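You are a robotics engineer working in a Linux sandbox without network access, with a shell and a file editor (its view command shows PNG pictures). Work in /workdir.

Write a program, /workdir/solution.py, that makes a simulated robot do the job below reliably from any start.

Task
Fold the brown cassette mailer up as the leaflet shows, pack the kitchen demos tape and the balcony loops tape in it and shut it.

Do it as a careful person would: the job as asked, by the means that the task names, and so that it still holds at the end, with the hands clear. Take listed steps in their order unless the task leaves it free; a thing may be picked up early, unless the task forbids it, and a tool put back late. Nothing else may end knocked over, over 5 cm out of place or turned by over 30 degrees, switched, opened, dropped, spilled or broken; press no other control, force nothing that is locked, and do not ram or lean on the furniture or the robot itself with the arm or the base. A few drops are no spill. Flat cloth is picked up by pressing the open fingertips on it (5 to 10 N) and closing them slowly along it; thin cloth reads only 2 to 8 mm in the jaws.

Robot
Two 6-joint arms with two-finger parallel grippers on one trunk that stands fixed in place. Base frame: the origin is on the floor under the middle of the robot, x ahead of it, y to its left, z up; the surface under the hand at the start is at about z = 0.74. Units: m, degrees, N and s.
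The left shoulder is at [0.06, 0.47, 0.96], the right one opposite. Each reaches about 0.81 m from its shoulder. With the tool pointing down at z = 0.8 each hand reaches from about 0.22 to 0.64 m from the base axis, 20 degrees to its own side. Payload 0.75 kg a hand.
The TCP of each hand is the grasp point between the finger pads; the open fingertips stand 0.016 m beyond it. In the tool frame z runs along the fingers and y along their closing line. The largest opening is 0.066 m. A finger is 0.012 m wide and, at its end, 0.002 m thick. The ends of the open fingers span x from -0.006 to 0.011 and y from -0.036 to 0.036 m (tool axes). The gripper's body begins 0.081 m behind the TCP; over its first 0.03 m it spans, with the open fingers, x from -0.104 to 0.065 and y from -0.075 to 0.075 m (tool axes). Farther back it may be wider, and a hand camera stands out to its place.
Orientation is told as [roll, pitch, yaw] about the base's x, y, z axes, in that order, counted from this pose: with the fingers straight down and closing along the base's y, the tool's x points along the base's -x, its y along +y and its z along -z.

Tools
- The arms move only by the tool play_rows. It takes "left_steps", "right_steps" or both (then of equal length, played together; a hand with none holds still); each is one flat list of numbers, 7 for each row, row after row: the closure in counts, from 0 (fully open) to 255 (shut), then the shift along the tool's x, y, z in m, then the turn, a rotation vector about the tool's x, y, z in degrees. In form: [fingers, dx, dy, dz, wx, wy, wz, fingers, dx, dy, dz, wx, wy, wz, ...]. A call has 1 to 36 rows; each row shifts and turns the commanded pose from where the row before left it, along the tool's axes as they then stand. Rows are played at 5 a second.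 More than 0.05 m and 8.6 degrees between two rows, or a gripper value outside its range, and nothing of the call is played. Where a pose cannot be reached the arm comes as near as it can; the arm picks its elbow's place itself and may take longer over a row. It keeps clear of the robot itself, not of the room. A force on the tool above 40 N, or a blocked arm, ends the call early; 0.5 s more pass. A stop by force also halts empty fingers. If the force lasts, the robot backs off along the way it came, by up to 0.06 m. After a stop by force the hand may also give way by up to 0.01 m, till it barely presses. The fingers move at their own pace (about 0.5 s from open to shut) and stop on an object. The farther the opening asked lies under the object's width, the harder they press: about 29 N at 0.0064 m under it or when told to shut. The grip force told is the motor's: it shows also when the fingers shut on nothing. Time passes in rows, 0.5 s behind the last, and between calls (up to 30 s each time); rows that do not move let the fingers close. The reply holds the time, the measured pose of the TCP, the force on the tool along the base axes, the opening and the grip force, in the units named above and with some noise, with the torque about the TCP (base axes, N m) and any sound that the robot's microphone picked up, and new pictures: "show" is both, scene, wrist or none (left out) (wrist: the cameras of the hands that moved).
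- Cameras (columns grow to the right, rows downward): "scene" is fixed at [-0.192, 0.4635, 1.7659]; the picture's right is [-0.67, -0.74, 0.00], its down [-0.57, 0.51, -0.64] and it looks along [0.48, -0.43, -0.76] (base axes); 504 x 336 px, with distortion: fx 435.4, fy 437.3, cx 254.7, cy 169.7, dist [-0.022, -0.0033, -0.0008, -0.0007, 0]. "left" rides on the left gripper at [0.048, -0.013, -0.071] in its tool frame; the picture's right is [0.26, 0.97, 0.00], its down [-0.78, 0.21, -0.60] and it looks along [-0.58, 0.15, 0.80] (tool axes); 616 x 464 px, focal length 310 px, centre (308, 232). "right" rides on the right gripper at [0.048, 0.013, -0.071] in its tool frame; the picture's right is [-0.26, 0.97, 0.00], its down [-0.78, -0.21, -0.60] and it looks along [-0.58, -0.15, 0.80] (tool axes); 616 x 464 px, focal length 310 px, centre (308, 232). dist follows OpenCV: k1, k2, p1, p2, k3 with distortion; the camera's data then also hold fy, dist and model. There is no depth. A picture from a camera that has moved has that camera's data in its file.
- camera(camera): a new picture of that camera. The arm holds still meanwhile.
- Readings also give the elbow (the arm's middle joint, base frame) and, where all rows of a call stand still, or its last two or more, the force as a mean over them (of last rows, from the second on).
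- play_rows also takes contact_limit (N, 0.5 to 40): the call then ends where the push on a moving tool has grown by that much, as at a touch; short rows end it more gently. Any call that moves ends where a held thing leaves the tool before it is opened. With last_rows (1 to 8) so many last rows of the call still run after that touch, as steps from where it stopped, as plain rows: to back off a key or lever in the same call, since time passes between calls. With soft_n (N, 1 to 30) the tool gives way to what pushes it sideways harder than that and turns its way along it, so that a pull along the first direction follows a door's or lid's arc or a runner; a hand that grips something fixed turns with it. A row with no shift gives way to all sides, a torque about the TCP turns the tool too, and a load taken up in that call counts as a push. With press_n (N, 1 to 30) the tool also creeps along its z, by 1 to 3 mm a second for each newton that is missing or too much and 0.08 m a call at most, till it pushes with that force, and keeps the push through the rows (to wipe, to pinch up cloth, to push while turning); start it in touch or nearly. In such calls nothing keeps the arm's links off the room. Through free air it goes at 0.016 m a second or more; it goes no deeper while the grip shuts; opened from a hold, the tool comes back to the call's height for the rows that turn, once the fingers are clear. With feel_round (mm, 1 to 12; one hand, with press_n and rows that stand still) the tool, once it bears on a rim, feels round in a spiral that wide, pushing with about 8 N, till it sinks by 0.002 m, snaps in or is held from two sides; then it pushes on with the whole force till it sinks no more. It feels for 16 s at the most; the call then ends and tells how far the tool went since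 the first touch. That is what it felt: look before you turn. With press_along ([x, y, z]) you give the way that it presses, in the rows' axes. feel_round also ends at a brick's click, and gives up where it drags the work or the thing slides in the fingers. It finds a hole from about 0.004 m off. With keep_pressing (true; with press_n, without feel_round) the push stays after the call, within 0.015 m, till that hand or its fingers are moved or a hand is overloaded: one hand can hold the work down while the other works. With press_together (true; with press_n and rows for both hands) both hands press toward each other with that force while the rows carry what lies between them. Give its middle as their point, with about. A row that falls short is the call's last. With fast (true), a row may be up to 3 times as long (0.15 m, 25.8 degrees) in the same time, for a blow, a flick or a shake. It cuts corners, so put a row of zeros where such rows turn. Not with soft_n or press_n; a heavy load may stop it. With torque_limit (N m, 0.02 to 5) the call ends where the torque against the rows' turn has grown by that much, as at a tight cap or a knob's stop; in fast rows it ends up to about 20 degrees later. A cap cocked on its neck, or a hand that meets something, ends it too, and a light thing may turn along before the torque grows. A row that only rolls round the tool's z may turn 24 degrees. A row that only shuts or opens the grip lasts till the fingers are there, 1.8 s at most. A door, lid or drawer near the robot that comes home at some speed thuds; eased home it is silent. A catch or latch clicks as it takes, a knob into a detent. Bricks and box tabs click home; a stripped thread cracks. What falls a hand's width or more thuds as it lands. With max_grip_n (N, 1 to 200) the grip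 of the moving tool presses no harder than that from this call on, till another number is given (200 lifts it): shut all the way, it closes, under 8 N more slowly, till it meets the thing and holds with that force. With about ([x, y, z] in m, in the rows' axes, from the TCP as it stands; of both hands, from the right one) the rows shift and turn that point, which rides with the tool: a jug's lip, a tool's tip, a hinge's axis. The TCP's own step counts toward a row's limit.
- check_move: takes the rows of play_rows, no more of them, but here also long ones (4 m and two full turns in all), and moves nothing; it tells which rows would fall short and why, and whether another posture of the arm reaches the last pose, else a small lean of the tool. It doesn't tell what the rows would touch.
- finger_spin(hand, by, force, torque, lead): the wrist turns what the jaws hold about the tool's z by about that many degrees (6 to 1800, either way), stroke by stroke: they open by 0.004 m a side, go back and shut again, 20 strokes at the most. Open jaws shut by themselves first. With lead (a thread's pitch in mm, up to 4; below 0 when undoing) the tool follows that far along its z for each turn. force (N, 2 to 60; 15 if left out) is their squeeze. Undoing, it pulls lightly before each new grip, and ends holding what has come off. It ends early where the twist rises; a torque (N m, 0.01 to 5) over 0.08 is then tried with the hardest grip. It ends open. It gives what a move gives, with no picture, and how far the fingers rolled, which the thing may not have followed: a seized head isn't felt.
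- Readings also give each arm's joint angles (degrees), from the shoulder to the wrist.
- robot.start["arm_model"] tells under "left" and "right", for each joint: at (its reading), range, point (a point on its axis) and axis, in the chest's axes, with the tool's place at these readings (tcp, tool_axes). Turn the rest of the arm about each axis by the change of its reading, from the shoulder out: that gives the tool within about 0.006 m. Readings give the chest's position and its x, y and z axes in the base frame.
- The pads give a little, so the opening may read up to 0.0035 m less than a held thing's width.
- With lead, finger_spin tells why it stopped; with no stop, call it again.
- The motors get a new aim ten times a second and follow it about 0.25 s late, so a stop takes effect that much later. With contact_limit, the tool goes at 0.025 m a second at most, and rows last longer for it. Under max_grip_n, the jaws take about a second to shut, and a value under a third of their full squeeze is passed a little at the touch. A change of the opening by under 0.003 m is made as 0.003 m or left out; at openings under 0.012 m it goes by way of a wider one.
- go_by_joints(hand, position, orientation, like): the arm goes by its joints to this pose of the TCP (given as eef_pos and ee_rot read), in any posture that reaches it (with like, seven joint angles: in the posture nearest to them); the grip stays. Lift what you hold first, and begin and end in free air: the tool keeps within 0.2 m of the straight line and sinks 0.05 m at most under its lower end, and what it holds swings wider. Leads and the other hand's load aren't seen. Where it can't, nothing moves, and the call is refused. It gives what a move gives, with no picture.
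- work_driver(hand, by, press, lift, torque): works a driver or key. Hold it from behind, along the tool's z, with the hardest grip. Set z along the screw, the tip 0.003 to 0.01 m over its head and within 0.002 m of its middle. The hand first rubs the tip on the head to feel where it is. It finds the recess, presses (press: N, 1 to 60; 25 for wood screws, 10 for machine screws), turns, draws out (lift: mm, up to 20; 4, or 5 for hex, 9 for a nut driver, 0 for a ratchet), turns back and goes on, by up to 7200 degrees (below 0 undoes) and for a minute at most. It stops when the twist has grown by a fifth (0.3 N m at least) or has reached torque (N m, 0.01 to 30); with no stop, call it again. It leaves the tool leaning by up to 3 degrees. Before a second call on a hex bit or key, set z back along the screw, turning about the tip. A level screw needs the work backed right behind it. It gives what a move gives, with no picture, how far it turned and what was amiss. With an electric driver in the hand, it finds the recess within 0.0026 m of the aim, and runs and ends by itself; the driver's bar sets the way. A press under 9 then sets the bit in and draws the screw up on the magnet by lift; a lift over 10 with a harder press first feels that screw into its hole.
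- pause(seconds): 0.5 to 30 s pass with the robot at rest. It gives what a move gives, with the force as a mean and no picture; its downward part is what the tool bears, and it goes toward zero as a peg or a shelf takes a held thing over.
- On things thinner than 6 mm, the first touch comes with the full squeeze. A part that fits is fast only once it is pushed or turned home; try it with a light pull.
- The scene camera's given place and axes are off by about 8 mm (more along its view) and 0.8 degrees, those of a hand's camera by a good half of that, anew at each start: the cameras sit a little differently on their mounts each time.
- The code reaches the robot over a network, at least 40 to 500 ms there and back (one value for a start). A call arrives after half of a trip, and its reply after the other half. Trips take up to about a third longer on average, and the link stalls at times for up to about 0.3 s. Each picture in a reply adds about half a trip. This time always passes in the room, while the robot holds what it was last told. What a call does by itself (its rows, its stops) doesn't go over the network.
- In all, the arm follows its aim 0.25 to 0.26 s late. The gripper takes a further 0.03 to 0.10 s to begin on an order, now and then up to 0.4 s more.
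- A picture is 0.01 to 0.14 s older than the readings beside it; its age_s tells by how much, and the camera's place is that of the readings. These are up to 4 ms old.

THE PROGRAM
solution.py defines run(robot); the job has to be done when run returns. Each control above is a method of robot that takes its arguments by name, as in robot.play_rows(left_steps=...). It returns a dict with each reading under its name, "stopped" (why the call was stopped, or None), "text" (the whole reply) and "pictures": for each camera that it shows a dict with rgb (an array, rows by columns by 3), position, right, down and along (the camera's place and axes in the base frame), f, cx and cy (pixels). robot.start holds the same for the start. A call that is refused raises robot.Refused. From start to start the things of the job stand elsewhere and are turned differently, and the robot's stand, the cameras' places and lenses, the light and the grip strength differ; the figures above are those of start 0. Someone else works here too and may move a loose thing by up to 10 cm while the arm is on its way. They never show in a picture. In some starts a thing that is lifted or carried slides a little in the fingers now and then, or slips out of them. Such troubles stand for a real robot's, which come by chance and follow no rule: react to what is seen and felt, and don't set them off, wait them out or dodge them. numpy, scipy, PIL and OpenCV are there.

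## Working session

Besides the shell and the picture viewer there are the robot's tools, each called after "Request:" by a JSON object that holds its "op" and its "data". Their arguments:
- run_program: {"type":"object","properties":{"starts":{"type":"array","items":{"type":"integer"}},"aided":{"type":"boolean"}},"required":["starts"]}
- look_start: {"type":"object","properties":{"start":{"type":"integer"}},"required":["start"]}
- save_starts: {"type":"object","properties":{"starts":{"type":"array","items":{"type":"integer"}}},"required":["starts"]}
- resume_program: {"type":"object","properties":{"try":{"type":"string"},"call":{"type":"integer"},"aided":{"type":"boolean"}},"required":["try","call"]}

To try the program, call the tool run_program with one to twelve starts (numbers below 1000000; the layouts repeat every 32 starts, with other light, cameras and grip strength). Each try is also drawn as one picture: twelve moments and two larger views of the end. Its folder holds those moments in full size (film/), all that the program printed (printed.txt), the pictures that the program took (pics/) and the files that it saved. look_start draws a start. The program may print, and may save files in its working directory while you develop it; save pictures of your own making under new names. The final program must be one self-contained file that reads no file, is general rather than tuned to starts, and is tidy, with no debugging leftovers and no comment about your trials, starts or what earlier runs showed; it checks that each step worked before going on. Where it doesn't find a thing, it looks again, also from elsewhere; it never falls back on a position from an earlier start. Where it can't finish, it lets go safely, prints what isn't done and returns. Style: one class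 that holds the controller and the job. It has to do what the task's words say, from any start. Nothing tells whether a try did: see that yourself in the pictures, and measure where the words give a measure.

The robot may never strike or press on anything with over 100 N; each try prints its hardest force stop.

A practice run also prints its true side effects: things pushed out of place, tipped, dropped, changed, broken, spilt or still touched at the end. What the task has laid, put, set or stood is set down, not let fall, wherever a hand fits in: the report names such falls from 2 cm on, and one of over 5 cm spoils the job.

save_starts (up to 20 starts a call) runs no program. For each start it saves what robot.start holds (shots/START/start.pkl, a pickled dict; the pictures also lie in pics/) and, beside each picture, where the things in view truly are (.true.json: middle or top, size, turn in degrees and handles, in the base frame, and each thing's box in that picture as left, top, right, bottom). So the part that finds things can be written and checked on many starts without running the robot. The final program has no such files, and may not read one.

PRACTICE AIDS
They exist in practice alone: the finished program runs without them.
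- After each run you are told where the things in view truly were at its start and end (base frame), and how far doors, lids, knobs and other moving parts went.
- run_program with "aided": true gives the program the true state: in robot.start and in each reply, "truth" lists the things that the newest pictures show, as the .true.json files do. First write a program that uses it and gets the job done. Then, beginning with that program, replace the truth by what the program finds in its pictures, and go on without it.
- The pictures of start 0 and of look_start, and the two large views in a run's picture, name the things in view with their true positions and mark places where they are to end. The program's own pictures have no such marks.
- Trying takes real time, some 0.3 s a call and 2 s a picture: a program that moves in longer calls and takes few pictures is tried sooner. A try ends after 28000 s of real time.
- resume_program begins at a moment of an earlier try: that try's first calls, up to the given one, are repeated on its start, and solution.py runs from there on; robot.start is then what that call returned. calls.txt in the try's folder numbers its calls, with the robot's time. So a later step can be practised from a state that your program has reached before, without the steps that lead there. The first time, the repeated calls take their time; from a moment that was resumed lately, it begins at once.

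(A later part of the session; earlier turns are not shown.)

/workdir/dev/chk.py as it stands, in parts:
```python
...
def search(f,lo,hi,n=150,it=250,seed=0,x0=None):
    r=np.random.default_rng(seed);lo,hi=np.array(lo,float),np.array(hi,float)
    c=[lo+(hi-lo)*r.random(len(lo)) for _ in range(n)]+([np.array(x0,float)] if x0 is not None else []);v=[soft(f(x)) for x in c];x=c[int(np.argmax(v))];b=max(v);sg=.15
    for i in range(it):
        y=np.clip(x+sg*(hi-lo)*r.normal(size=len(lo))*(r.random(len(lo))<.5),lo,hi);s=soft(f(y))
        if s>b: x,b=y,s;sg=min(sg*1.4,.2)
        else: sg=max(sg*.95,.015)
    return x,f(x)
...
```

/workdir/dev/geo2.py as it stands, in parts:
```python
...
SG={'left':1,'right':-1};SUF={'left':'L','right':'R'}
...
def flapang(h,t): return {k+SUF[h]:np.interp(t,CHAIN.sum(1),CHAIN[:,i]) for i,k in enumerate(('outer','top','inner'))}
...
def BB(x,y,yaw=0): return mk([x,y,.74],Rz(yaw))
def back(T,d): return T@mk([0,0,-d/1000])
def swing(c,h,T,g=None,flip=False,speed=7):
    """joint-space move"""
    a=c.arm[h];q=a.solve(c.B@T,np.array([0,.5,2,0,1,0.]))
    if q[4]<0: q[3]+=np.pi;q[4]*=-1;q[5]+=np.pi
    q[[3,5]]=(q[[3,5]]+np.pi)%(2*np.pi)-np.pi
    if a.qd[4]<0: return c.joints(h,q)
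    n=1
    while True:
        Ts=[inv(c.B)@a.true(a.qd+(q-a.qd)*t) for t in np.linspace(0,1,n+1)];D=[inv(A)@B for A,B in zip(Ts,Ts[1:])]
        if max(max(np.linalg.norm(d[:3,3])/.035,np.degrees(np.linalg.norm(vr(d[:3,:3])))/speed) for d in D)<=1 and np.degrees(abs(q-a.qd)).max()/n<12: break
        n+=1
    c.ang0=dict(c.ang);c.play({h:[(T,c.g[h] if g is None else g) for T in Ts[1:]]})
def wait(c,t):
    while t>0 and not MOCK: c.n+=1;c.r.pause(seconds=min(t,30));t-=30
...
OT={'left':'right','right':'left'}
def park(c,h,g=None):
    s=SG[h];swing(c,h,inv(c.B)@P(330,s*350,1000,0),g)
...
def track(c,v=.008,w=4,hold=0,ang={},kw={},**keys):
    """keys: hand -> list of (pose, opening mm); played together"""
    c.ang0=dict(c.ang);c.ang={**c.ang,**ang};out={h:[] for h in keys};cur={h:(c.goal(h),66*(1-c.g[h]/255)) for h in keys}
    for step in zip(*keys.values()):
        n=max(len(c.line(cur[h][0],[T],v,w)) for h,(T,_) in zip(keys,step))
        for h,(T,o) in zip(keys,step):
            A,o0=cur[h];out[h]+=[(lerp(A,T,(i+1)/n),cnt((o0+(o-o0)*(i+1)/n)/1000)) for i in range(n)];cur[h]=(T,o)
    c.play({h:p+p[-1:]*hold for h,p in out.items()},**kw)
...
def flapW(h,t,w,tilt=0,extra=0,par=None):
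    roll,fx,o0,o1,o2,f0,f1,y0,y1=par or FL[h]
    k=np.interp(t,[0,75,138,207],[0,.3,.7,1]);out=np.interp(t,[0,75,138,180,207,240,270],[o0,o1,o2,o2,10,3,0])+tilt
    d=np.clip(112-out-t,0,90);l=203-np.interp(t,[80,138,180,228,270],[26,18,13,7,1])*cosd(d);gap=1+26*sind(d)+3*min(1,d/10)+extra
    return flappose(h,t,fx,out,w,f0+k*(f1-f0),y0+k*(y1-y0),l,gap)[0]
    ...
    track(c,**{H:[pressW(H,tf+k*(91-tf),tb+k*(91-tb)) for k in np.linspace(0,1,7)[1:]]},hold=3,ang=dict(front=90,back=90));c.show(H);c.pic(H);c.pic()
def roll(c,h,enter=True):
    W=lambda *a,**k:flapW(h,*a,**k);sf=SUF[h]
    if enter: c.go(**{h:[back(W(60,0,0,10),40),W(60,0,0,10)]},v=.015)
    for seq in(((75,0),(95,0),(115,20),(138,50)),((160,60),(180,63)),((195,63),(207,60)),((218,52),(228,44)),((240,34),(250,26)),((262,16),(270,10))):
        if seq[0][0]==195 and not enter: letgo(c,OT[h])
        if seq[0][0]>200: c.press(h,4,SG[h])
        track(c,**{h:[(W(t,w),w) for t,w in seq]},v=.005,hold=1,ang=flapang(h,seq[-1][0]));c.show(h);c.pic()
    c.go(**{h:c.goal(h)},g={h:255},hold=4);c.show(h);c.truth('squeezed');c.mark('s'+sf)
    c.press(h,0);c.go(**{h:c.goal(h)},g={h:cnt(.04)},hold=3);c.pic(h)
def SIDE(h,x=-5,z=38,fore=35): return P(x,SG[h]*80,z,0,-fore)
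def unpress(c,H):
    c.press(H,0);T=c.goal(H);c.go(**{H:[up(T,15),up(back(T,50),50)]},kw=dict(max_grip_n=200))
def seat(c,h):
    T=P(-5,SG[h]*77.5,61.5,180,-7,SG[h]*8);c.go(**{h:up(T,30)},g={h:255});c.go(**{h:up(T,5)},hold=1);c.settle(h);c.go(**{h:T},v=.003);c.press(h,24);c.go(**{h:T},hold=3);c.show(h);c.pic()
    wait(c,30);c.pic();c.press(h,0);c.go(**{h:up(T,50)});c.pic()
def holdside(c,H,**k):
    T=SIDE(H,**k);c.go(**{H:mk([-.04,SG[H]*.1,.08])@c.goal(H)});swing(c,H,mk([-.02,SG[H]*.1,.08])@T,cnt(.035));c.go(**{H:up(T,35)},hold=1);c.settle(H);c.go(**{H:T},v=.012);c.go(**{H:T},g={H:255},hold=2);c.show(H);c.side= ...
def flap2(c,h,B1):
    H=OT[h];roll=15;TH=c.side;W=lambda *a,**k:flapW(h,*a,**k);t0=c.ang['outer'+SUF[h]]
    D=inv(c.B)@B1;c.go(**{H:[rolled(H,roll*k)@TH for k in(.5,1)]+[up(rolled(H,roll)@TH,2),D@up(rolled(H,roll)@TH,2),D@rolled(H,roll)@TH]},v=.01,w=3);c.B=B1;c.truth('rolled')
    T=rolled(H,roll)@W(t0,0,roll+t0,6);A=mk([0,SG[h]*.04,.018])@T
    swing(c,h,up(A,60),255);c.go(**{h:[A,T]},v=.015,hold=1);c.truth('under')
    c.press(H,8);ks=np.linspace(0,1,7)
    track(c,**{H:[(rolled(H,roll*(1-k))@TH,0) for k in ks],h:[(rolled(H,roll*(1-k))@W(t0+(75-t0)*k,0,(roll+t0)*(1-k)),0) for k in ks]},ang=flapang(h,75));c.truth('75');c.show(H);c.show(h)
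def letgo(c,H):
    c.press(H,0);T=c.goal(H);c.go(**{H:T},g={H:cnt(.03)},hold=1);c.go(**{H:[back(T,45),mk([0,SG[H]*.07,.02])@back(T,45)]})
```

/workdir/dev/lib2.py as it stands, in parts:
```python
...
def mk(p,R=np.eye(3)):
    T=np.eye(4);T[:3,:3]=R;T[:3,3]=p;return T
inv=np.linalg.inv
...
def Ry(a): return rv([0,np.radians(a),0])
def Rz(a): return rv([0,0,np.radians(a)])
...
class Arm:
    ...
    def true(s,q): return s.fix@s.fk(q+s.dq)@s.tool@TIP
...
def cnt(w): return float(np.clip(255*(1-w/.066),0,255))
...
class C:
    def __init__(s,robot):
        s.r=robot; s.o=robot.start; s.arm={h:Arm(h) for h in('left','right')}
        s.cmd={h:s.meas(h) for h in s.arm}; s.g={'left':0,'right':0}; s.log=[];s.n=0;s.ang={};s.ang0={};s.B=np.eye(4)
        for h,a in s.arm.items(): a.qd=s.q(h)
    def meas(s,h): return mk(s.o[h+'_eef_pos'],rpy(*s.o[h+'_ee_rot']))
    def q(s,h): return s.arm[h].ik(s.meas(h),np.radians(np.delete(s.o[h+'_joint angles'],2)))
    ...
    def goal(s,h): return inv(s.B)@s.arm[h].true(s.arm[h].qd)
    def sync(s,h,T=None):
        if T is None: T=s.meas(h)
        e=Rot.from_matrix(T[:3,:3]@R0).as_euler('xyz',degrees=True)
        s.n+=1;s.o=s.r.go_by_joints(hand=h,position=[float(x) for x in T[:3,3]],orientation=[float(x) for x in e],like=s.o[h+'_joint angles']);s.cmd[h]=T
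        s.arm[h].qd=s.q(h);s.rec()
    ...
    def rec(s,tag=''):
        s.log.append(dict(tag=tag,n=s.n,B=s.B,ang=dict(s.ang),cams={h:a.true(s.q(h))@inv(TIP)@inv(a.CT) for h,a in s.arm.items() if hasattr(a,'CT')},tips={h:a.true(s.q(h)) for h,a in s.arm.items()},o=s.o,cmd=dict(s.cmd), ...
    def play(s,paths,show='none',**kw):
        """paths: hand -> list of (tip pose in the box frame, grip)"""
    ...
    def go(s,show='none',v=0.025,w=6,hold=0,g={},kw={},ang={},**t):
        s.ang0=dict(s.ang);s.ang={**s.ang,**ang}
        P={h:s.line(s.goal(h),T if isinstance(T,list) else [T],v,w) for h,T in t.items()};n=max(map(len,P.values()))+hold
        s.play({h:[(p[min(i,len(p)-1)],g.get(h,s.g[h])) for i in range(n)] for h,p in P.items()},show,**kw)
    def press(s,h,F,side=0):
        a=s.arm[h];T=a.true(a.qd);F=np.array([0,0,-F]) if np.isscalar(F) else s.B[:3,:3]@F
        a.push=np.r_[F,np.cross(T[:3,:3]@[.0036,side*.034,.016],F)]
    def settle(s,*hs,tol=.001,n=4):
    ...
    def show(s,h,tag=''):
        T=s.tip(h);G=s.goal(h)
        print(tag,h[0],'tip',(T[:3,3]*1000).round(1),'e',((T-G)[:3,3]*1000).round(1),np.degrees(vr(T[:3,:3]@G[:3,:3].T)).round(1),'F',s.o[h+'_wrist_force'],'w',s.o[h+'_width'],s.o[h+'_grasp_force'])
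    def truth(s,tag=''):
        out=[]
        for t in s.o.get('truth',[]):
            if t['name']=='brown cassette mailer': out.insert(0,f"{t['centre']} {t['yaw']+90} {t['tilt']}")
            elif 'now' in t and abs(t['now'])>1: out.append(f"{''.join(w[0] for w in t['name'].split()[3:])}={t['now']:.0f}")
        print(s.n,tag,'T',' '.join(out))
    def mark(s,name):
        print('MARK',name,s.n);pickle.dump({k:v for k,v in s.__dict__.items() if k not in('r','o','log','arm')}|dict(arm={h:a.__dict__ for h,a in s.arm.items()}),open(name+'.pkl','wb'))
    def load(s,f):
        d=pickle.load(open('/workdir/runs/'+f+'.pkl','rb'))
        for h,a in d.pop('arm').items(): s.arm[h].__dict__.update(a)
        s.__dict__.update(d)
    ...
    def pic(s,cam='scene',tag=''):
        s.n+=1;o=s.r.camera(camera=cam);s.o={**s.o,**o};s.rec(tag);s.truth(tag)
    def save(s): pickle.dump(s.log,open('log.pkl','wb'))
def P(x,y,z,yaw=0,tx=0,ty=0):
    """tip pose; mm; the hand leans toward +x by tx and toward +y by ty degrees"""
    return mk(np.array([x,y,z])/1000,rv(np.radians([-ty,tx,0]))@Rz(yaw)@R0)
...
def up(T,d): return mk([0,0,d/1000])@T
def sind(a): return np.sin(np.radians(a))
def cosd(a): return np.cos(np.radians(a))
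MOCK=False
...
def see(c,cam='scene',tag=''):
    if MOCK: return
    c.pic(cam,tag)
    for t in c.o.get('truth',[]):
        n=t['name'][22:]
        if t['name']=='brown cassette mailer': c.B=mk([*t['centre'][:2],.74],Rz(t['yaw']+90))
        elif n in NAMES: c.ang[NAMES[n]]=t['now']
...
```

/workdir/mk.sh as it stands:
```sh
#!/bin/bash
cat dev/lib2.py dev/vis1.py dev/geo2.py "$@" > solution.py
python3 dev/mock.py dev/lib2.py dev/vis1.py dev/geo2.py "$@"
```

Request:
{"op": "resume_program", "data": {"try": "036_start2", "call": 214, "aided": true}}

```text
start 2: the program ran to its end; ended at 866 s after 47 calls; force stops 0; side effects: tape mailer left side is still touched; tape mailer left inner is still touched; picture: runs/038_start2/film.png
truly, at the start (base frame, m): brown cassette mailer middle [0.336, 0.035, 0.741], turned -94.0 degrees; kitchen demos tape middle [0.395, -0.265, 0.784], turned -97.0 degrees; brown cassette mailer inside top [0.34, 0.035, 0.743], turned -94.0 degrees; balcony loops tape middle [0.386, -0.344, 0.784], turned -97.0 degrees; tape stand middle [0.39, -0.304, 0.753], turned -97.0 degrees; brown cassette mailer front wall middle [0.255, 0.041, 0.741], turned to 0.0 degrees (shut 90.0, open 0.0); brown cassette mailer right inner wall middle [0.324, -0.141, 0.741], turned to 0.0 degrees (shut 90.0, open 0.0); brown cassette mailer right front ear middle [0.249, -0.062, 0.741], turned to -0.0 degrees (shut 90.0, open 0.0); brown cassette mailer right wall top middle [0.326, -0.109, 0.741], turned to 0.0 degrees (shut 90.0, open 0.0); brown cassette mailer right outer wall middle [0.328, -0.077, 0.741], turned to -0.0 degrees (shut 90.0, open 0.0); brown cassette mailer back wall middle [0.417, 0.03, 0.741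], turned to -0.0 degrees (shut 90.0, open 0.0); brown cassette mailer left front ear middle [0.263, 0.144, 0.741], turned to -0.0 degrees (shut 90.0, open 0.0); brown cassette mailer right back ear middle [0.409, -0.073, 0.741], turned to 0.0 degrees (shut 90.0, open 0.0); brown cassette mailer left outer wall middle [0.344, 0.148, 0.741], turned to -0.0 degrees (shut 90.0, open 0.0); brown cassette mailer left wall top middle [0.346, 0.18, 0.741], turned to 0.0 degrees (shut 90.0, open 0.0); brown cassette mailer left back ear middle [0.423, 0.133, 0.741], turned to 0.0 degrees (shut 90.0, open 0.0)
truly, at the end (base frame, m): brown cassette mailer middle [0.376, 0.14, 0.775], turned -98.0 degrees; kitchen demos tape middle [0.395, -0.265, 0.784], turned -97.0 degrees; brown cassette mailer inside top [0.38, 0.139, 0.776], turned -98.0 degrees; balcony loops tape middle [0.386, -0.344, 0.784], turned -97.0 degrees; brown cassette mailer left outer wall middle [0.385, 0.205, 0.836], turned to 86.6 degrees (shut 90.0, open 0.0); brown cassette mailer left inner wall middle [0.381, 0.178, 0.835], turned to 56.7 degrees (shut 90.0, open 0.0); brown cassette mailer left wall top middle [0.383, 0.192, 0.862], turned to 80.7 degrees (shut 90.0, open 0.0); brown cassette mailer front wall middle [0.323, 0.136, 0.801], turned to 89.9 degrees (shut 90.0, open 0.0); brown cassette mailer back wall middle [0.428, 0.121, 0.802], turned to 87.8 degrees (shut 90.0, open 0.0); brown cassette mailer left lid wing middle [0.44, 0.173, 0.912], turned to -1.1 degrees (shut 90.0, open 0.0); brown cassette mailer right wall top middle [0.363, 0.044, 0.796], turned to 93.2 degrees (shut 90.0, open 0.0); brown cassette mailer lid middle [0.428, 0.089, 0.874], turned to -1.3 degrees (shut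 90.0, open 0.0); brown cassette mailer right front ear middle [0.335, 0.06, 0.768], turned to 89.4 degrees (shut 90.0, open 0.0); brown cassette mailer right lid wing middle [0.416, 0.004, 0.837], turned to 0.0 degrees (shut 90.0, open 0.0); brown cassette mailer right outer wall middle [0.364, 0.053, 0.768], turned to 89.5 degrees (shut 90.0, open 0.0); brown cassette mailer right inner wall middle [0.365, 0.059, 0.771], turned to 86.1 degrees (shut 90.0, open 0.0)
truly, parts that move: brown cassette mailer front wall turns from 90 (shut) to 0 (open) degrees: 0 at the start, 0 to 90.6 on the way, 89.9 at the end; brown cassette mailer right inner wall turns from 90 (shut) to 0 (open) degrees: 0 at the start, 0 to 100.8 on the way, 86.1 at the end; brown cassette mailer right front ear turns from 90 (shut) to 0 (open) degrees: -0 at the start, -0 to 89.4 on the way, 89.4 at the end; brown cassette mailer right wall top turns from 90 (shut) to 0 (open) degrees: 0 at the start, 0 to 95 on the way, 93.2 at the end; brown cassette mailer right outer wall turns from 90 (shut) to 0 (open) degrees: -0 at the start, -0 to 90 on the way, 89.5 at the end; brown cassette mailer back wall turns from 90 (shut) to 0 (open) degrees: -0 at the start, -0 to 88 on the way, 87.8 at the end; brown cassette mailer left front ear turns from 90 (shut) to 0 (open) degrees: -0 at the start, -0 to 90 on the way, 89.2 at the end; brown cassette mailer right back ear turns from 90 (shut) to 0 (open) degrees: 0 at the start, 0 to 89.4 on the way, 89.4 at the end
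row=90 riw=85 fw=90 bw=88 lfe=83 lbe=74 low=8
231  T [0.338, 0.12, 0.742] -6.0 0 rwt=95 row=90 riw=85 fw=90 bw=88 lfe=83 lbe=74 low=8
MARK a 231
 r tip [ -4.1 -81.2  37.2] e [ 0.9 -1.2 -0.8] [-0.2 -0.4 -0.3] F [-0.2, -0.2, 3.4] w 0.0086 32.4
238 rolled T [0.36, 0.11, 0.765] -12.0 15 rwt=94 row=90 riw=86 fw=90 bw=88 lfe=83 lbe=74 low=8
240 under T [0.361, 0.11, 0.764] -12.0 15 rwt=94 row=90 riw=86 fw=90 low=8 bw=88 lfe=83 lbe=74
241 75 T [0.36, 0.109, 0.742] -11.0 0 rwt=95 row=90 riw=86 liw=10 lwt=11 fw=90 low=50 bw=86 lfe=86 lbe=83
 r tip [ -4.7 -81.7  37.2] e [ 0.3 -1.7 -0.8] [-0.4 -0.1  0.1] F [-3.5, -9.9, 8.3] w 0.0086 33.1
 l tip [ -6.7 146.4  88.9] e [5.9 3.6 8. ] [-0.8 -0.7  0.8] F [-0.9, 2.5, -2.0] w 0.0 26.1
MARK b 241
 l tip [-11.   82.8  99.1] e [ 9.2  4.5 10.9] [-0.5 -1.   1.4] F [4.3, 0.8, 4.8] w 0.0502 0.0
243  T [0.36, 0.109, 0.741] -12.0 0 rwt=94 row=90 riw=86 liw=12 lwt=17 low=90 lfe=90 fw=90 lbe=90 bw=87
 l tip [-10.   68.2  69.8] e [ 7.4  1.6 10.6] [-0.7 -1.2  0.5] F [1.4, -0.4, 3.8] w 0.0632 0.4
245  T [0.36, 0.109, 0.741] -12.0 0 rwt=94 row=90 riw=86 lwt=60 liw=12 low=90 lfe=90 lbe=90 fw=90 bw=87
 l tip [-7.7 66.2 46.7] e [ 6.6  0.8 10.3] [-0.5 -1.   0.5] F [1.0, -1.3, 2.8] w 0.0601 0.4
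249  T [0.36, 0.109, 0.741] -12.0 0 lwt=92 liw=11 low=90 lfe=90 lbe=89 fw=90 rwt=93 bw=88 row=90
 l tip [-7.7 67.5 32.5] e [6.  2.2 9.2] [-0.3 -0.4  0.7] F [-2.5, 2.2, 3.8] w 0.0445 0.4
251  T [0.359, 0.115, 0.741] -12.0 0 liw=29 lwt=99 low=88 lfe=89 lbe=89 fw=90 bw=88 rwt=93 row=90 l=-1
 l tip [-7.5 72.2 20.2] e [5.5 1.7 8.3] [-0.3 -0.6  0.7] F [-2.9, 2.3, 4.4] w 0.0257 1.4
253  T [0.364, 0.111, 0.741] -9.0 0 liw=59 low=89 lfe=89 lwt=98 lbe=89 fw=90 rwt=93 bw=88 llw=-1 row=90 riw=86
 l tip [-5.5 74.4 19.7] e [ 7.  -5.5 14.2] [-1.5 -1.2  0.1] F [-4.9, -1.2, 11.0] w 0.0208 30.8
255  T [0.366, 0.111, 0.741] -9.0 0 liw=70 low=89 lfe=89 lwt=93 lbe=89 fw=90 bw=88 rwt=93 llw=-1 row=90 riw=86
 l tip [-5.4 74.5 19.7] e [ 7.  -5.4 14.2] [-1.5 -1.2  0.1] F [-5.2, -0.8, 11.2] w 0.0208 31.7
256 squeezed T [0.366, 0.112, 0.741] -9.0 0 liw=70 low=89 lfe=89 lwt=93 lbe=89 fw=90 bw=88 rwt=93 llw=-1 row=90 riw=86
MARK sL 256
258  T [0.369, 0.126, 0.741] -10.0 0 liw=59 low=88 lfe=89 lwt=90 lbe=89 fw=90 bw=88 llw=-1 rwt=93 row=90 l=-1 riw=86
260  T [0.376, 0.14, 0.775] -8.0 24 low=87 liw=57 lfe=89 lwt=81 lbe=89 fw=90 bw=88 llw=-1 rwt=93 l=-1 rfe=89
261  T [0.376, 0.14, 0.775] -8.0 24 low=87 liw=57 lfe=89 lwt=81 lbe=89 fw=90 bw=88 llw=-1 rwt=93 l=-1 rfe=89 row=90
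MARK c 261
```

```bash
cd /workdir; head -12 runs/038_start2/printed.txt | cut -c1-200
```

```text
217  T [0.339, 0.126, 0.741] -5.0 0 rwt=79 riw=101 row=90 rbe=89 lbe=74 lfe=83 lwt=1 fw=90
NOTE 225 heard click, click
 r tip [ -4.4 -76.4  61. ] e [ 0.6  1.1 -0.5] [0.3 0.1 0.4] F [3.9, 6.2, 20.8] w 0.0 23.4
226  T [0.339, 0.126, 0.742] -5.0 0 rwt=93 row=90 riw=87 fw=90 bw=88 lfe=83 lbe=74 low=10 lwt=1 liw=1
228  T [0.339, 0.126, 0.743] -5.0 1 rwt=95 row=90 riw=85 fw=90 bw=88 lfe=83 lbe=74 low=10 lwt=1 liw=1
230  T [0.338, 0.12, 0.742] -6.0 0 rwt=95 row=90 riw=85 fw=90 bw=88 lfe=83 lbe=74 low=8
231  T [0.338, 0.12, 0.742] -6.0 0 rwt=95 row=90 riw=85 fw=90 bw=88 lfe=83 lbe=74 low=8
MARK a 231
 r tip [ -4.1 -81.2  37.2] e [ 0.9 -1.2 -0.8] [-0.2 -0.4 -0.3] F [-0.2, -0.2, 3.4] w 0.0086 32.4
238 rolled T [0.36, 0.11, 0.765] -12.0 15 rwt=94 row=90 riw=86 fw=90 bw=88 lfe=83 lbe=74 low=8
240 under T [0.361, 0.11, 0.764] -12.0 15 rwt=94 row=90 riw=86 fw=90 low=8 bw=88 lfe=83 lbe=74
241 75 T [0.36, 0.109, 0.742] -11.0 0 rwt=95 row=90 riw=86 liw=10 lwt=11 fw=90 low=50 bw=86 lfe=86 lbe=83
```

```bash
cd /workdir; python3 - <<'E'
s=open('dev/geo2.py').read()
i=s.index("def roll(c,h");j=s.index("def SIDE(")
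s=s[:i]+'''def roll(c,h,enter=True):
    W=lambda *a,**k:flapW(h,*a,**k);sf=SUF[h];s=SG[h]
    if enter: c.go(**{h:[back(W(60,0,0,10),40),W(60,0,0,10)]},v=.015)
    for seq in(((75,0),(95,0),(115,20),(138,50)),((160,60),(180,63)),((195,63),(207,60)),((218,52),(228,44))):
        if seq[0][0]==195 and not enter: letgo(c,OT[h])
        track(c,**{h:[(W(t,w),w) for t,w in seq]},v=.005,hold=1,ang=flapang(h,seq[-1][0]));c.show(h);c.pic()
    def F(w,z):
        T=W(270,10);T[1,3]=s*(84.8-w/2)/1000;T[2,3]=z/1000;return T
    c.press(h,10,s);track(c,**{h:[(F(42,12),42),(F(40,3.5),40)]},v=.003,hold=2);c.show(h);c.pic()
    c.press(h,0);track(c,**{h:[(F(w,4),w) for w in(39,34,29,24,20,16,12,8,4)]+[(F(6,4),0)]},hold=3,ang=flapang(h,270));c.show(h);c.truth('squeezed');c.mark('s'+sf)
    c.go(**{h:F(10,4)},g={h:cnt(.026)},hold=2);c.go(**{h:F(10,90)});c.pic(h)
'''+s[j:]
s=s.replace('''    """joint-space move"""
    a=c.arm[h];''','''    """joint-space move"""
    a=c.arm[h];a.bias=np.zeros(6);''')
s=s.replace("T=P(-5,SG[h]*77.5,61.5,180,-7,SG[h]*8);c.go(**{h:up(T,30)},g={h:255});","T=mk([-.005,SG[h]*.0775,.0615],flapW(h,270,10)[:3,:3]);c.go(**{h:up(T,30)},g={h:255});").replace("c.press(h,24);c.go(**{h:T},hold=3);c.show(h);c.pic()\n    wait(c,30);c.pic();","c.press(h,22);c.go(**{h:T},hold=3);c.show(h);c.pic()\n    ")
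open('dev/geo2.py','w').write(s)
E
cat > dev/e21.py <<'E'
def run(robot):
    c=C(robot);c.load('038_start2/b');print(np.degrees(c.arm['left'].bias));c.arm['left'].bias*=0
    try:
        roll(c,'left',False);seat(c,'left');c.go(left=mk([-.04,.1,.05])@c.goal('left'));see(c);c.mark('c')
    finally: c.save()
E
./mk.sh dev/e21.py | cut -c1-170
```

```text
[-0.33 -0.1  -0.02 -0.05  0.42 -0.14]
 line [141, 4] 17 rows: r finger-outerR -0@0, r finger-topR -0@0
 line [141, 4] 8 rows: r finger-outerR -0@0, r finger-topR -0@0
 line [141, 4] 7 rows: l cam-wingL -0@5
 line [141, 4] 5 rows: l cam-wingL -1@3
 line [144, 4] 9 rows: l cam-lid -3@6, l finger-innerL -0@6, l cam-wingL -3@6
 line [145, 4] 13 rows: l cam-lid -3@0, l finger-topL -3@9, l finger-innerL -5@9, l cam-wingL -3@1
 line [146, 4] 3 rows: l cam-wingL -3@0
 line [146, 4] 4 rows: l cam-wingL -2@0
 line [151, 4] 2 rows: l cam-wingL -8@0
 line [151, 4] 2 rows: l cam-wingL -8@1
 line [151, 4] 4 rows: l cam-wingL -8@0
```

```bash
cd /workdir; python3 - <<'E'
s=open('dev/lib2.py').read()
old=s[s.index("                for h,a in s.arm.items():\n                    if h in paths: s.cmd[h]=s.meas(h)"):s.index("                break\n        s.rec()")]
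new='''                keep={h:[(s.goal(h),s.g[h])]*len(next(iter(paths.values()))) for h in s.arm if h not in paths}
                for h,a in s.arm.items():
                    s.cmd[h]=s.meas(h)
                    if h in paths: a.qd=s.q(h)
                if 'left the tool' in s.o['stopped']:
                    import re;k=i+int(re.search(r'in row (\\d+)',s.o['text']).group(1))
                    return s.play({h:p[src[min(k,n-1)]:] for h,p in {**paths,**keep}.items()},show,**kw)
'''
s=s.replace(old,new);open('dev/lib2.py','w').write(s)
E
cat > dev/e21.py <<'E'
def run(robot):
    c=C(robot);c.load('038_start2/a');c.sync('left')
    try:
        holdside(c,'right');flap2(c,'left',BB(.36,.11,-12));c.mark('b')
        roll(c,'left',False);seat(c,'left');c.go(left=mk([-.04,.1,.05])@c.goal('left'));see(c);c.mark('c')
    finally: c.save()
E
./mk.sh dev/e21.py | wc -l
```

```text
14
```

Request:
{"op": "resume_program", "data": {"try": "038_start2", "call": 231, "aided": true}}

```text
start 2: the program ran to its end; ended at 883 s after 41 calls; force stops 0; side effects: none; picture: runs/039_start2/film.png
truly, at the start (base frame, m): brown cassette mailer middle [0.336, 0.035, 0.741], turned -94.0 degrees; kitchen demos tape middle [0.395, -0.265, 0.784], turned -97.0 degrees; brown cassette mailer inside top [0.34, 0.035, 0.743], turned -94.0 degrees; balcony loops tape middle [0.386, -0.344, 0.784], turned -97.0 degrees; tape stand middle [0.39, -0.304, 0.753], turned -97.0 degrees; brown cassette mailer front wall middle [0.255, 0.041, 0.741], turned to 0.0 degrees (shut 90.0, open 0.0); brown cassette mailer right inner wall middle [0.324, -0.141, 0.741], turned to 0.0 degrees (shut 90.0, open 0.0); brown cassette mailer right front ear middle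 [0.249, -0.062, 0.741], turned to -0.0 degrees (shut 90.0, open 0.0); brown cassette mailer right wall top middle [0.326, -0.109, 0.741], turned to 0.0 degrees (shut 90.0, open 0.0); brown cassette mailer right outer wall middle [0.328, -0.077, 0.741], turned to -0.0 degrees (shut 90.0, open 0.0); brown cassette mailer back wall middle [0.417, 0.03, 0.741], turned to -0.0 degrees (shut 90.0, open 0.0); brown cassette mailer left front ear middle [0.263, 0.144, 0.741], turned to -0.0 degrees (shut 90.0, open 0.0); brown cassette mailer right back ear middle [0.409, -0.073, 0.741], turned to 0.0 degrees (shut 90.0, open 0.0); brown cassette mailer left outer wall middle [0.344, 0.148, 0.741], turned to -0.0 degrees (shut 90.0, open 0.0); brown cassette mailer left wall top middle [0.346, 0.18, 0.741], turned to 0.0 degrees (shut 90.0, open 0.0); brown cassette mailer left back ear middle [0.423, 0.133, 0.741], turned to 0.0 degrees (shut 90.0, open 0.0)
truly, at the end (base frame, m): brown cassette mailer middle [0.365, 0.115, 0.741], turned -99.0 degrees; kitchen demos tape middle [0.395, -0.265, 0.784], turned -97.0 degrees; brown cassette mailer inside top [0.369, 0.115, 0.743], turned -99.0 degrees; balcony loops tape middle [0.386, -0.344, 0.784], turned -97.0 degrees; brown cassette mailer right wall top middle [0.353, 0.036, 0.799], turned to 93.5 degrees (shut 90.0, open 0.0); brown cassette mailer right front ear middle [0.324, 0.04, 0.769], turned to 89.4 degrees (shut 90.0, open 0.0); brown cassette mailer right outer wall middle [0.352, 0.033, 0.771], turned to 89.5 degrees (shut 90.0, open 0.0); brown cassette mailer right inner wall middle [0.353, 0.04, 0.771], turned to 85.8 degrees (shut 90.0, open 0.0); brown cassette mailer right lid wing middle [0.407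, 0.015, 0.851], turned to 0.0 degrees (shut 90.0, open 0.0); brown cassette mailer left lid wing middle [0.435, 0.199, 0.851], turned to 0.1 degrees (shut 90.0, open 0.0); brown cassette mailer left wall top middle [0.377, 0.195, 0.801], turned to 69.6 degrees (shut 90.0, open 0.0); brown cassette mailer front wall middle [0.313, 0.123, 0.77], turned to 89.9 degrees (shut 90.0, open 0.0); brown cassette mailer left outer wall middle [0.377, 0.198, 0.771], turned to 89.8 degrees (shut 90.0, open 0.0); brown cassette mailer left inner wall middle [0.376, 0.191, 0.773], turned to 109.2 degrees (shut 90.0, open 0.0); brown cassette mailer lid middle [0.421, 0.107, 0.85], turned to -0.2 degrees (shut 90.0, open 0.0); brown cassette mailer back wall middle [0.418, 0.107, 0.771], turned to 87.9 degrees (shut 90.0, open 0.0)
truly, parts that move: brown cassette mailer front wall turns from 90 (shut) to 0 (open) degrees: 0 at the start, 0 to 90.6 on the way, 89.9 at the end; brown cassette mailer right inner wall turns from 90 (shut) to 0 (open) degrees: 0 at the start, 0 to 100.8 on the way, 85.8 at the end; brown cassette mailer right front ear turns from 90 (shut) to 0 (open) degrees: -0 at the start, -0 to 89.4 on the way, 89.4 at the end; brown cassette mailer right wall top turns from 90 (shut) to 0 (open) degrees: 0 at the start, 0 to 95 on the way, 93.5 at the end; brown cassette mailer right outer wall turns from 90 (shut) to 0 (open) degrees: -0 at the start, -0 to 90 on the way, 89.5 at the end; brown cassette mailer back wall turns from 90 (shut) to 0 (open) degrees: -0 at the start, -0 to 88 on the way, 87.9 at the end; brown cassette mailer left front ear turns from 90 (shut) to 0 (open) degrees: -0 at the start, -0 to 90 on the way, 89.5 at the end; brown cassette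 mailer right back ear turns from 90 (shut) to 0 (open) degrees: 0 at the start, 0 to 0 on the way, 0 at the end
 r tip [ -4.4 -80.1  36.2] e [ 0.6 -0.1 -1.8] [ 0.2 -0.  -0.2] F [-2.2, -0.8, 4.6] w 0.0086 33.6
240 rolled T [0.359, 0.109, 0.764] -12.0 15 rwt=95 row=90 riw=86 fw=90 bw=88 lfe=83 lbe=74 low=8
242 under T [0.36, 0.109, 0.764] -12.0 15 rwt=95 row=90 riw=86 low=8 fw=90 bw=88 lfe=83 lbe=74
243 75 T [0.36, 0.109, 0.741] -12.0 0 rwt=95 row=90 riw=86 liw=12 lwt=14 low=50 fw=90 lfe=86 lbe=83 bw=87
 r tip [ -5.  -81.8  36.2] e [ 0.  -1.8 -1.8] [-0.5  0.2  0.1] F [-2.2, -9.4, 7.3] w 0.0083 32.9
 l tip [-12.  144.5  80.7] e [ 0.6  1.7 -0.2] [ 0.  -0.3  0.2] F [-1.9, 3.6, 1.0] w 0.0 25.8
MARK b 243
 l tip [-19.7  80.7  88.6] e [0.4 2.3 0.4] [0.1 0.1 0.3] F [1.1, 2.0, 2.7] w 0.0497 0.0
245  T [0.36, 0.109, 0.742] -12.0 0 rwt=95 row=90 riw=86 liw=13 lwt=28 lfe=90 low=90 lbe=90 fw=90 bw=87
 l tip [-16.4  67.7  60.8] e [1.1 1.1 1.5] [ 0.1 -0.4  0.2] F [2.2, 0.1, 3.7] w 0.0629 0.0
247  T [0.36, 0.109, 0.741] -12.0 0 rwt=95 row=90 riw=86 lwt=72 liw=12 lfe=90 low=90 lbe=90 fw=90 bw=87
 l tip [-13.4  65.1  38.9] e [ 0.9 -0.3  2.5] [ 0.1 -0.3 -0.1] F [0.6, 0.3, 5.6] w 0.0601 0.1
251  T [0.358, 0.108, 0.741] -12.0 0 lwt=99 liw=14 low=90 lfe=90 lbe=90 fw=90 rwt=94 bw=88 row=90 riw=86
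 l tip [-12.5  63.9  26.4] e [ 1.2 -1.4  3. ] [-0.3 -0.4 -0.2] F [-2.2, 2.7, 2.8] w 0.0447 0.1
253  T [0.359, 0.113, 0.741] -11.0 0 liw=32 lwt=99 low=90 lfe=90 lbe=90 fw=90 bw=88 rwt=94 row=90 riw=86
 l tip [-15.9  68.9   3. ] e [-3.5  4.1 -0.5] [ 0.4  0.6 -0.3] F [-2.8, 3.5, 9.6] w 0.04 0.1
255  T [0.359, 0.114, 0.741] -12.0 0 lfe=89 liw=51 low=89 lwt=98 lbe=89 fw=90 rwt=94 bw=88 row=90 riw=86
 l tip [-12.1  81.4   3.4] e [ 0.3 -0.4 -0.6] [ 0.1  0.1 -0.3] F [1.1, -1.5, 0.4] w 0.0083 23.2
256 squeezed T [0.366, 0.113, 0.742] -9.0 0 lfe=90 low=90 liw=110 lwt=70 lbe=90 fw=90 rwt=94 bw=88 row=90 riw=86
MARK sL 256
259  T [0.366, 0.113, 0.741] -9.0 0 lwt=70 liw=109 low=90 lfe=90 lbe=90 rwt=94 rfe=89 fw=90 row=90 riw=86
 l tip [-5.  77.7 60.5] e [ 0.   0.2 -1. ] [-0.1 -0.2  0.2] F [4.8, -4.3, 17.5] w 0.0 23.0
268  T [0.366, 0.113, 0.741] -9.0 0 lwt=70 liw=108 low=90 lfe=90 lbe=90 fw=90 rwt=94 bw=88 rfe=89 row=90
270  T [0.365, 0.115, 0.741] -9.0 0 lwt=70 liw=109 low=90 lfe=90 rwt=94 lbe=90 rfe=89 row=90 riw=86
272  T [0.365, 0.115, 0.741] -9.0 0 rwt=94 rfe=89 row=90 riw=86 lwt=70 fw=90 lfe=90 low=90 liw=109 lbe=90
MARK c 272
```

```bash
cd /workdir; python3 - <<'E'
import json,glob,numpy as np
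for s in range(32):
    d={}
    for f in glob.glob(f'shots/{s}/pics/*.true.json'):
        for t in json.load(open(f)): d[t['name']]=t
    if not d: print(s,'none');continue
    g=lambda n:(d[n]['centre'][:2],d[n].get('yaw',0)+90) if n in d else None
    print(s,'M',*g('brown cassette mailer'),'K',*(g('kitchen demos tape') or ['-']),'B',*(g('balcony loops tape') or ['-']),[n for n in d if 'mailer' not in n and 'tape' not in n], [d[n]['size'] for n in d if n.endswith('tape')][:1])
E
```

```text
Traceback (most recent call last):
  File "<stdin>", line 5, in <module>
TypeError: string indices must be integers, not 'str'
```

```bash
cd /workdir; python3 - <<'E'
import json,glob,numpy as np
for s in range(32):
    d={}
    for f in glob.glob(f'shots/{s}/pics/*.true.json'):
        j=json.load(open(f));j=j if isinstance(j,list) else next(v for v in j.values() if isinstance(v,list))
        for t in j: d[t['name']]=t
    if not d: print(s,'none');continue
    g=lambda n:(d[n]['centre'][:2],d[n].get('yaw',0)+90) if n in d else None
    print(s,'M',*(g('brown cassette mailer') or '-'),'K',*(g('kitchen demos tape') or ['-']),'B',*(g('balcony loops tape') or ['-']),[n for n in d if 'mailer' not in n and 'tape' not in n])
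E
```

```text
0 M [0.331, 0.041] -12.0 K [0.412, -0.227] 34.0 B [0.457, -0.294] 34.0 []
1 M [0.353, 0.096] 10.0 K [0.461, -0.164] -6.0 B [0.453, -0.243] -6.0 []
2 M [0.336, 0.035] -4.0 K [0.395, -0.265] -7.0 B [0.386, -0.344] -7.0 []
3 M [0.355, 0.017] 16.0 K [0.382, -0.219] 16.0 B [0.405, -0.296] 16.0 []
4 M [0.324, 0.133] -4.0 K [0.417, -0.165] -4.0 B [0.412, -0.245] -4.0 []
5 M [0.268, 0.118] 28.0 K [0.394, -0.117] -7.0 B [0.384, -0.197] -7.0 []
6 M [0.353, 0.012] -10.0 K [0.482, -0.215] -7.0 B [0.473, -0.295] -7.0 []
7 M [0.391, 0.049] 22.0 K [0.401, -0.226] -3.0 B [0.397, -0.306] -3.0 []
8 M [0.314, 0.055] -1.0 K [0.448, -0.232] -16.0 B [0.426, -0.309] -16.0 ['blue synth plug', 'green synth plug']
9 M [0.395, 0.118] 11.0 K [0.442, -0.173] 8.0 B [0.453, -0.252] 8.0 []
10 M [0.319, 0.04] 27.0 K [0.377, -0.227] -4.0 B [0.372, -0.307] -4.0 []
11 M [0.369, 0.19] 34.0 K [0.341, -0.12] 10.0 B [0.355, -0.198] 10.0 []
12 M [0.298, 0.127] 19.0 K [0.387, -0.116] -4.0 B [0.381, -0.196] -4.0 []
13 M [0.303, 0.15] -4.0 K [0.406, -0.125] 15.0 B [0.426, -0.202] 15.0 []
14 M [0.309, 0.098] -24.0 K [0.387, -0.113] -7.0 B [0.377, -0.193] -7.0 []
15 M [0.301, 0.057] 1.0 K [0.389, -0.227] -3.0 B [0.384, -0.307] -3.0 []
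16 M [0.265, 0.158] -24.0 K [0.382, -0.051] 9.0 B [0.395, -0.13] 9.0 []
17 M [0.285, 0.139] 20.0 K [0.367, -0.111] 17.0 B [0.391, -0.188] 17.0 []
18 M [0.341, 0.133] 3.0 K [0.363, -0.178] 15.0 B [0.384, -0.255] 15.0 []
19 M [0.328, 0.07] -23.0 K [0.434, -0.173] 3.0 B [0.438, -0.253] 3.0 []
20 M [0.36, -0.019] -3.0 K [0.441, -0.266] 7.0 B [0.45, -0.345] 7.0 []
21 M [0.314, 0.203] 20.0 K [0.35, -0.066] -3.0 B [0.345, -0.146] -3.0 []
22 M [0.375, 0.14] 6.0 K [0.489, -0.126] 1.0 B [0.49, -0.206] 1.0 []
23 M [0.376, 0.086] -29.0 K [0.315, -0.143] 23.0 B [0.347, -0.216] 23.0 ['blue synth plug', 'green synth plug', 'white synth plug']
24 M [0.323, 0.172] -11.0 K [0.374, -0.11] 16.0 B [0.397, -0.187] 16.0 []
25 M [0.301, 0.194] -16.0 K [0.441, -0.092] -5.0 B [0.434, -0.172] -5.0 []
26 M [0.286, 0.084] -29.0 K [0.37, -0.179] 15.0 B [0.391, -0.257] 15.0 []
27 M [0.317, 0.061] -11.0 K [0.396, -0.138] -20.0 B [0.368, -0.213] -20.0 []
28 M [0.335, 0.14] 10.0 K [0.397, -0.182] -16.0 B [0.374, -0.259] -16.0 []
29 M [0.353, 0.184] -32.0 K [0.359, -0.129] -7.0 B [0.349, -0.208] -7.0 []
30 M [0.362, 0.094] -22.0 K [0.4, -0.224] 13.0 B [0.419, -0.302] 13.0 []
31 M [0.279, 0.142] -10.0 K [0.359, -0.167] -2.0 B [0.356, -0.247] -2.0 []
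```

```bash
cd /workdir; python3 - <<'E'
s=open('dev/geo2.py').read()
i=s.index("def seat(c,h");j=s.index("def holdside(")
s=s[:i]+'''def seat(c,h):
    s=SG[h];T=P(-15,s*77.5,62,90*s,-10);A=mk([-.04,s*.05,.04]);c.go(**{h:A@c.goal(h)},g={h:255});swing(c,h,A@T);c.go(**{h:up(T,8)},hold=1);c.settle(h)
    c.go(**{h:T},v=.003);c.press(h,24);c.go(**{h:T},hold=3);c.show(h);c.pic();c.press(h,0);c.go(**{h:[up(T,15),A@T]});c.pic()
'''+s[j:]
s+='''def tapepose(c,name):
    if MOCK: return {'kitchen':mk([.395,-.265,.784],Rz(-7)),'balcony':mk([.386,-.344,.784],Rz(-7))}[name]
    t=[t for t in c.r.start['truth']+c.o['truth']+TAPES if t['name'].startswith(name)][0];return mk(t['centre'],Rz(t['yaw']+90))
TAPES=[dict(name='kitchen',centre=[.395,-.265,.784],yaw=-97),dict(name='balcony',centre=[.386,-.344,.784],yaw=-97)]
def tape(c,name,floor,psi=18,yaw=0):
    h='right';K=inv(c.B)@tapepose(c,name);g=P(0,0,35-13,yaw,-psi);T=K@g
    swing(c,h,up(T,80),cnt(.04));c.go(right=up(T,25),hold=1);c.settle(h);c.go(right=T,v=.01);c.go(right=T,g={h:255},hold=2);c.show(h)
    def L(a,z=0):
        """tape leaning at a degrees on its far long edge"""
        return mk([.036,0,(floor+z)/1000],Ry(a-90)@Rz(90))@mk([0,-.0085,.035])
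    c.go(right=up(T,85),v=.015);c.show(h);swing(c,h,mk([-.06,-.02,.09])@L(55)@g,speed=5);c.go(right=[L(52,45)@g,L(50,8)@g],v=.015,hold=1);c.settle(h);c.pic(h)
    c.go(right=L(49,-1)@g,v=.003,hold=1);c.show(h);c.pic()
    def F(a,el,d,w):
        T=L(el)@g;E=np.array([36-70*cosd(a)+d*cosd(el),0,floor+70*sind(a)-d*sind(el)])+w/2*np.array([sind(el),0,cosd(el)]);T[:3,3]=E/1000;return T,w
    track(c,right=[F(49,49,13,17),F(49,50,13,26)],hold=1)
    track(c,right=[F(42,60,11,26),F(35,70,9,24),F(30,78,7,24)],v=.004,hold=1);c.pic();c.pic(h)
    track(c,right=[F(28,79,0,24),F(28,78,-8,24)],v=.003,hold=1);c.go(right=back(c.goal(h),70));c.pic(h);c.pic()
    if not MOCK: print([(t['centre'],t['yaw'],t['tilt']) for t in c.o['truth'] if t['name'].startswith(name)])
'''
open('dev/geo2.py','w').write(s)
E
cat > dev/e22.py <<'E'
def run(robot):
    c=C(robot);c.load('039_start2/c');c.B=BB(.365,.115,-9)
    try:
        seat(c,'left');park(c,'left');see(c);c.mark('a')
        tape(c,'kitchen',3);c.mark('b');tape(c,'balcony',20);c.mark('c')
    finally: c.save()
E
./mk.sh dev/e22.py | cut -c1-170
```

```text
(no output)
```

Request:
{"op": "resume_program", "data": {"try": "039_start2", "call": 272, "aided": true}}

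```text
start 2: the program ran to its end; ended at 974 s after 60 calls; force stops 1, the hardest at 42 N; side effects: none; picture: runs/040_start2/film.png
truly, at the start (base frame, m): brown cassette mailer middle [0.336, 0.035, 0.741], turned -94.0 degrees; kitchen demos tape middle [0.395, -0.265, 0.784], turned -97.0 degrees; brown cassette mailer inside top [0.34, 0.035, 0.743], turned -94.0 degrees; balcony loops tape middle [0.386, -0.344, 0.784], turned -97.0 degrees; tape stand middle [0.39, -0.304, 0.753], turned -97.0 degrees; brown cassette mailer front wall middle [0.255, 0.041, 0.741], turned to 0.0 degrees (shut 90.0, open 0.0); brown cassette mailer right inner wall middle [0.324, -0.141, 0.741], turned to 0.0 degrees (shut 90.0, open 0.0); brown cassette mailer right front ear middle [0.249, -0.062, 0.741], turned to -0.0 degrees (shut 90.0, open 0.0); brown cassette mailer right wall top middle [0.326, -0.109, 0.741], turned to 0.0 degrees (shut 90.0, open 0.0); brown cassette mailer right outer wall middle [0.328, -0.077, 0.741], turned to -0.0 degrees (shut 90.0, open 0.0); brown cassette mailer back wall middle [0.417, 0.03, 0.741], turned to -0.0 degrees (shut 90.0, open 0.0); brown cassette mailer left front ear middle [0.263, 0.144, 0.741], turned to -0.0 degrees (shut 90.0, open 0.0); brown cassette mailer right back ear middle [0.409, -0.073, 0.741], turned to 0.0 degrees (shut 90.0, open 0.0); brown cassette mailer left outer wall middle [0.344, 0.148, 0.741], turned to -0.0 degrees (shut 90.0, open 0.0); brown cassette mailer left wall top middle [0.346, 0.18, 0.741], turned to 0.0 degrees (shut 90.0, open 0.0); brown cassette mailer left back ear middle [0.423, 0.133, 0.741], turned to 0.0 degrees (shut 90.0, open 0.0)
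truly, at the end (base frame, m): brown cassette mailer middle [0.264, 0.256, 0.742], turned -86.0 degrees; kitchen demos tape middle [0.37, 0.108, 0.748], turned 39.0 degrees; balcony loops tape middle [0.453, 0.121, 0.748], turned 8.0 degrees; brown cassette mailer right lid wing middle [0.286, 0.164, 0.833], turned to -6.3 degrees (shut 90.0, open 0.0); brown cassette mailer right wall top middle [0.27, 0.176, 0.799], turned to 95.1 degrees (shut 90.0, open 0.0); brown cassette mailer right outer wall middle [0.27, 0.172, 0.771], turned to 89.6 degrees (shut 90.0, open 0.0); brown cassette mailer lid middle [0.279, 0.257, 0.831], turned to 54.3 degrees (shut 90.0, open 0.0); brown cassette mailer tuck flap middle [0.219, 0.252, 0.878], turned to -1.0 degrees (shut 90.0, open 0.0); brown cassette mailer left lid wing middle [0.277, 0.348, 0.837], turned to -21.8 degrees (shut 90.0, open 0.0); brown cassette mailer back wall middle [0.318, 0.259, 0.771], turned to 88.0 degrees (shut 90.0, open 0.0); brown cassette mailer front wall middle [0.212, 0.252, 0.77], turned to 90.0 degrees (shut 90.0, open 0.0); brown cassette mailer left wall top middle [0.259, 0.336, 0.801], turned to 69.8 degrees (shut 90.0, open 0.0); brown cassette mailer left back ear middle [0.289, 0.338, 0.77], turned to 89.5 degrees (shut 90.0, open 0.0); brown cassette mailer left inner wall middle [0.259, 0.331, 0.773], turned to 108.3 degrees (shut 90.0, open 0.0); brown cassette mailer left outer wall middle [0.259, 0.339, 0.771], turned to 89.8 degrees (shut 90.0, open 0.0); brown cassette mailer left front ear middle [0.229, 0.333, 0.769], turned to 89.5 degrees (shut 90.0, open 0.0)
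truly, parts that move: brown cassette mailer front wall turns from 90 (shut) to 0 (open) degrees: 0 at the start, 0 to 90.2 on the way, 90 at the end; brown cassette mailer right inner wall turns from 90 (shut) to 0 (open) degrees: 0 at the start, 0 to 85.8 on the way, 83.5 at the end; brown cassette mailer right front ear turns from 90 (shut) to 0 (open) degrees: -0 at the start, -0 to -0 on the way, -0 at the end; brown cassette mailer right wall top turns from 90 (shut) to 0 (open) degrees: 0 at the start, 0 to 96.7 on the way, 95.1 at the end; brown cassette mailer right outer wall turns from 90 (shut) to 0 (open) degrees: -0 at the start, -0 to 90 on the way, 89.6 at the end; brown cassette mailer back wall turns from 90 (shut) to 0 (open) degrees: -0 at the start, -0 to 89.1 on the way, 88 at the end; brown cassette mailer left front ear turns from 90 (shut) to 0 (open) degrees: -0 at the start, -0 to 90 on the way, 89.5 at the end; brown cassette mailer right back ear turns from 90 (shut) to 0 (open) degrees: 0 at the start, 0 to 89.6 on the way, 89.4 at the end
5.3] w 0.0 22.9
282  T [0.365, 0.115, 0.742] -9.0 0 lwt=70 liw=108 low=90 lfe=90 lbe=90 fw=90 rwt=94 bw=88 row=90
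284  T [0.362, 0.119, 0.741] -8.0 0 lwt=70 lfe=90 rwt=94 low=90 liw=109 row=90 riw=86 lbe=90 rbe=89 fw=90
286  T [0.362, 0.119, 0.741] -8.0 0 rwt=94 row=90 riw=86 rbe=89 fw=90 bw=88 lwt=70 liw=109
MARK a 286
 r tip [  86.7 -374.4   65.8] e [ 0.5  1.3 -0.2] [ 0.3 -0.1  0. ] F [1.4, 1.2, 8.3] w 0.0161 33.0
 r tip [  86.1 -376.7  149.8] e [-0.  -1.  -1.2] [-0.   0.1  0.1] F [-1.2, -0.2, -3.8] w 0.0161 33.2
300  T [0.323, 0.237, 0.786] -38.0 49 rlw=-22 rwt=97 riw=84 row=89 l=91 bw=88 fw=90 lwt=70 llw=-43 lbe=90 liw=108
 r tip [ 6.8  2.2 62.6] e [ 1.8  2.2 12. ] [ 0.6 -0.3  0.1] F [-5.1, -11.1, 30.2] w 0.0161 33.1
302  T [0.321, 0.24, 0.786] -37.0 48 rlw=-22 row=89 l=91 bw=88 fw=90 lwt=70 llw=-43 lbe=90 liw=108 low=90 lfe=90
NOTE 303 stopped in row 2 (right hand) the force on the tool passed its limit at 42 N (the readings are from after the stop); the commanded pose is now the measured one
305  T [0.264, 0.256, 0.742] 4.0 0 row=90 rlw=-6 bw=88 l=54 llw=-22 fw=90 lwt=70 lbe=90 liw=108 low=90 lfe=90
306  T [0.264, 0.256, 0.742] 4.0 0 rlw=-6 bw=88 l=54 llw=-22 fw=90 lwt=70 lbe=90 liw=108 low=90 lfe=90
309  T [0.264, 0.256, 0.742] 4.0 0 rlw=-6 row=90 l=54 bw=88 llw=-22 fw=90 lwt=70 lbe=90 liw=108 low=90 lfe=90
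310  T [0.264, 0.256, 0.742] 4.0 0 rlw=-6 row=90 l=54 bw=88 llw=-22 fw=90 lwt=70 lbe=90 liw=108 low=90 lfe=90
[([0.37, 0.108, 0.748], -80.0, 90)]
MARK b 310
 r tip [  87.1 -452.5   66.5] e [-1.1  2.7  0.5] [0.4 0.  0.6] F [0.3, -2.6, 2.3] w 0.0164 33.1
 r tip [  86.6 -456.1  150. ] e [-1.6 -0.9 -1. ] [0.3 0.  0.3] F [-0.4, 0.2, -4.8] w 0.0164 33.4
322  T [0.264, 0.256, 0.742] 4.0 0 rlw=-6 row=90 bw=88 l=54 llw=-22 fw=90 lwt=70 lbe=90 liw=108 low=90 lfe=90
 r tip [ 5.  -0.5 65.5] e [-0.  -0.5 -2.1] [-0.4  0.3  0.1] F [-1.4, -3.6, 0.2] w 0.0161 33.1
324  T [0.264, 0.256, 0.742] 4.0 0 rlw=-6 row=90 bw=88 l=54 llw=-22 fw=90 lwt=70 lbe=90 liw=108 low=90 lfe=90
327  T [0.264, 0.256, 0.742] 4.0 0 rlw=-6 row=90 bw=88 l=54 llw=-22 fw=90 lbe=90 lwt=70 liw=108 low=90 lfe=90
328  T [0.264, 0.256, 0.742] 4.0 0 rlw=-6 row=90 bw=88 l=54 llw=-22 fw=90 lbe=90 lwt=70 liw=108 low=90 lfe=90
331  T [0.264, 0.256, 0.742] 4.0 0 rlw=-6 rwt=95 row=90 l=54 llw=-22 bw=88 fw=90 lwt=70 lbe=90 liw=108 low=90 lfe=90
332  T [0.264, 0.256, 0.742] 4.0 0 rlw=-6 rwt=95 row=90 l=54 llw=-22 bw=88 fw=90 lwt=70 lbe=90 liw=108 low=90 lfe=90
[([0.453, 0.121, 0.748], 8.0, 90)]
MARK c 332
```

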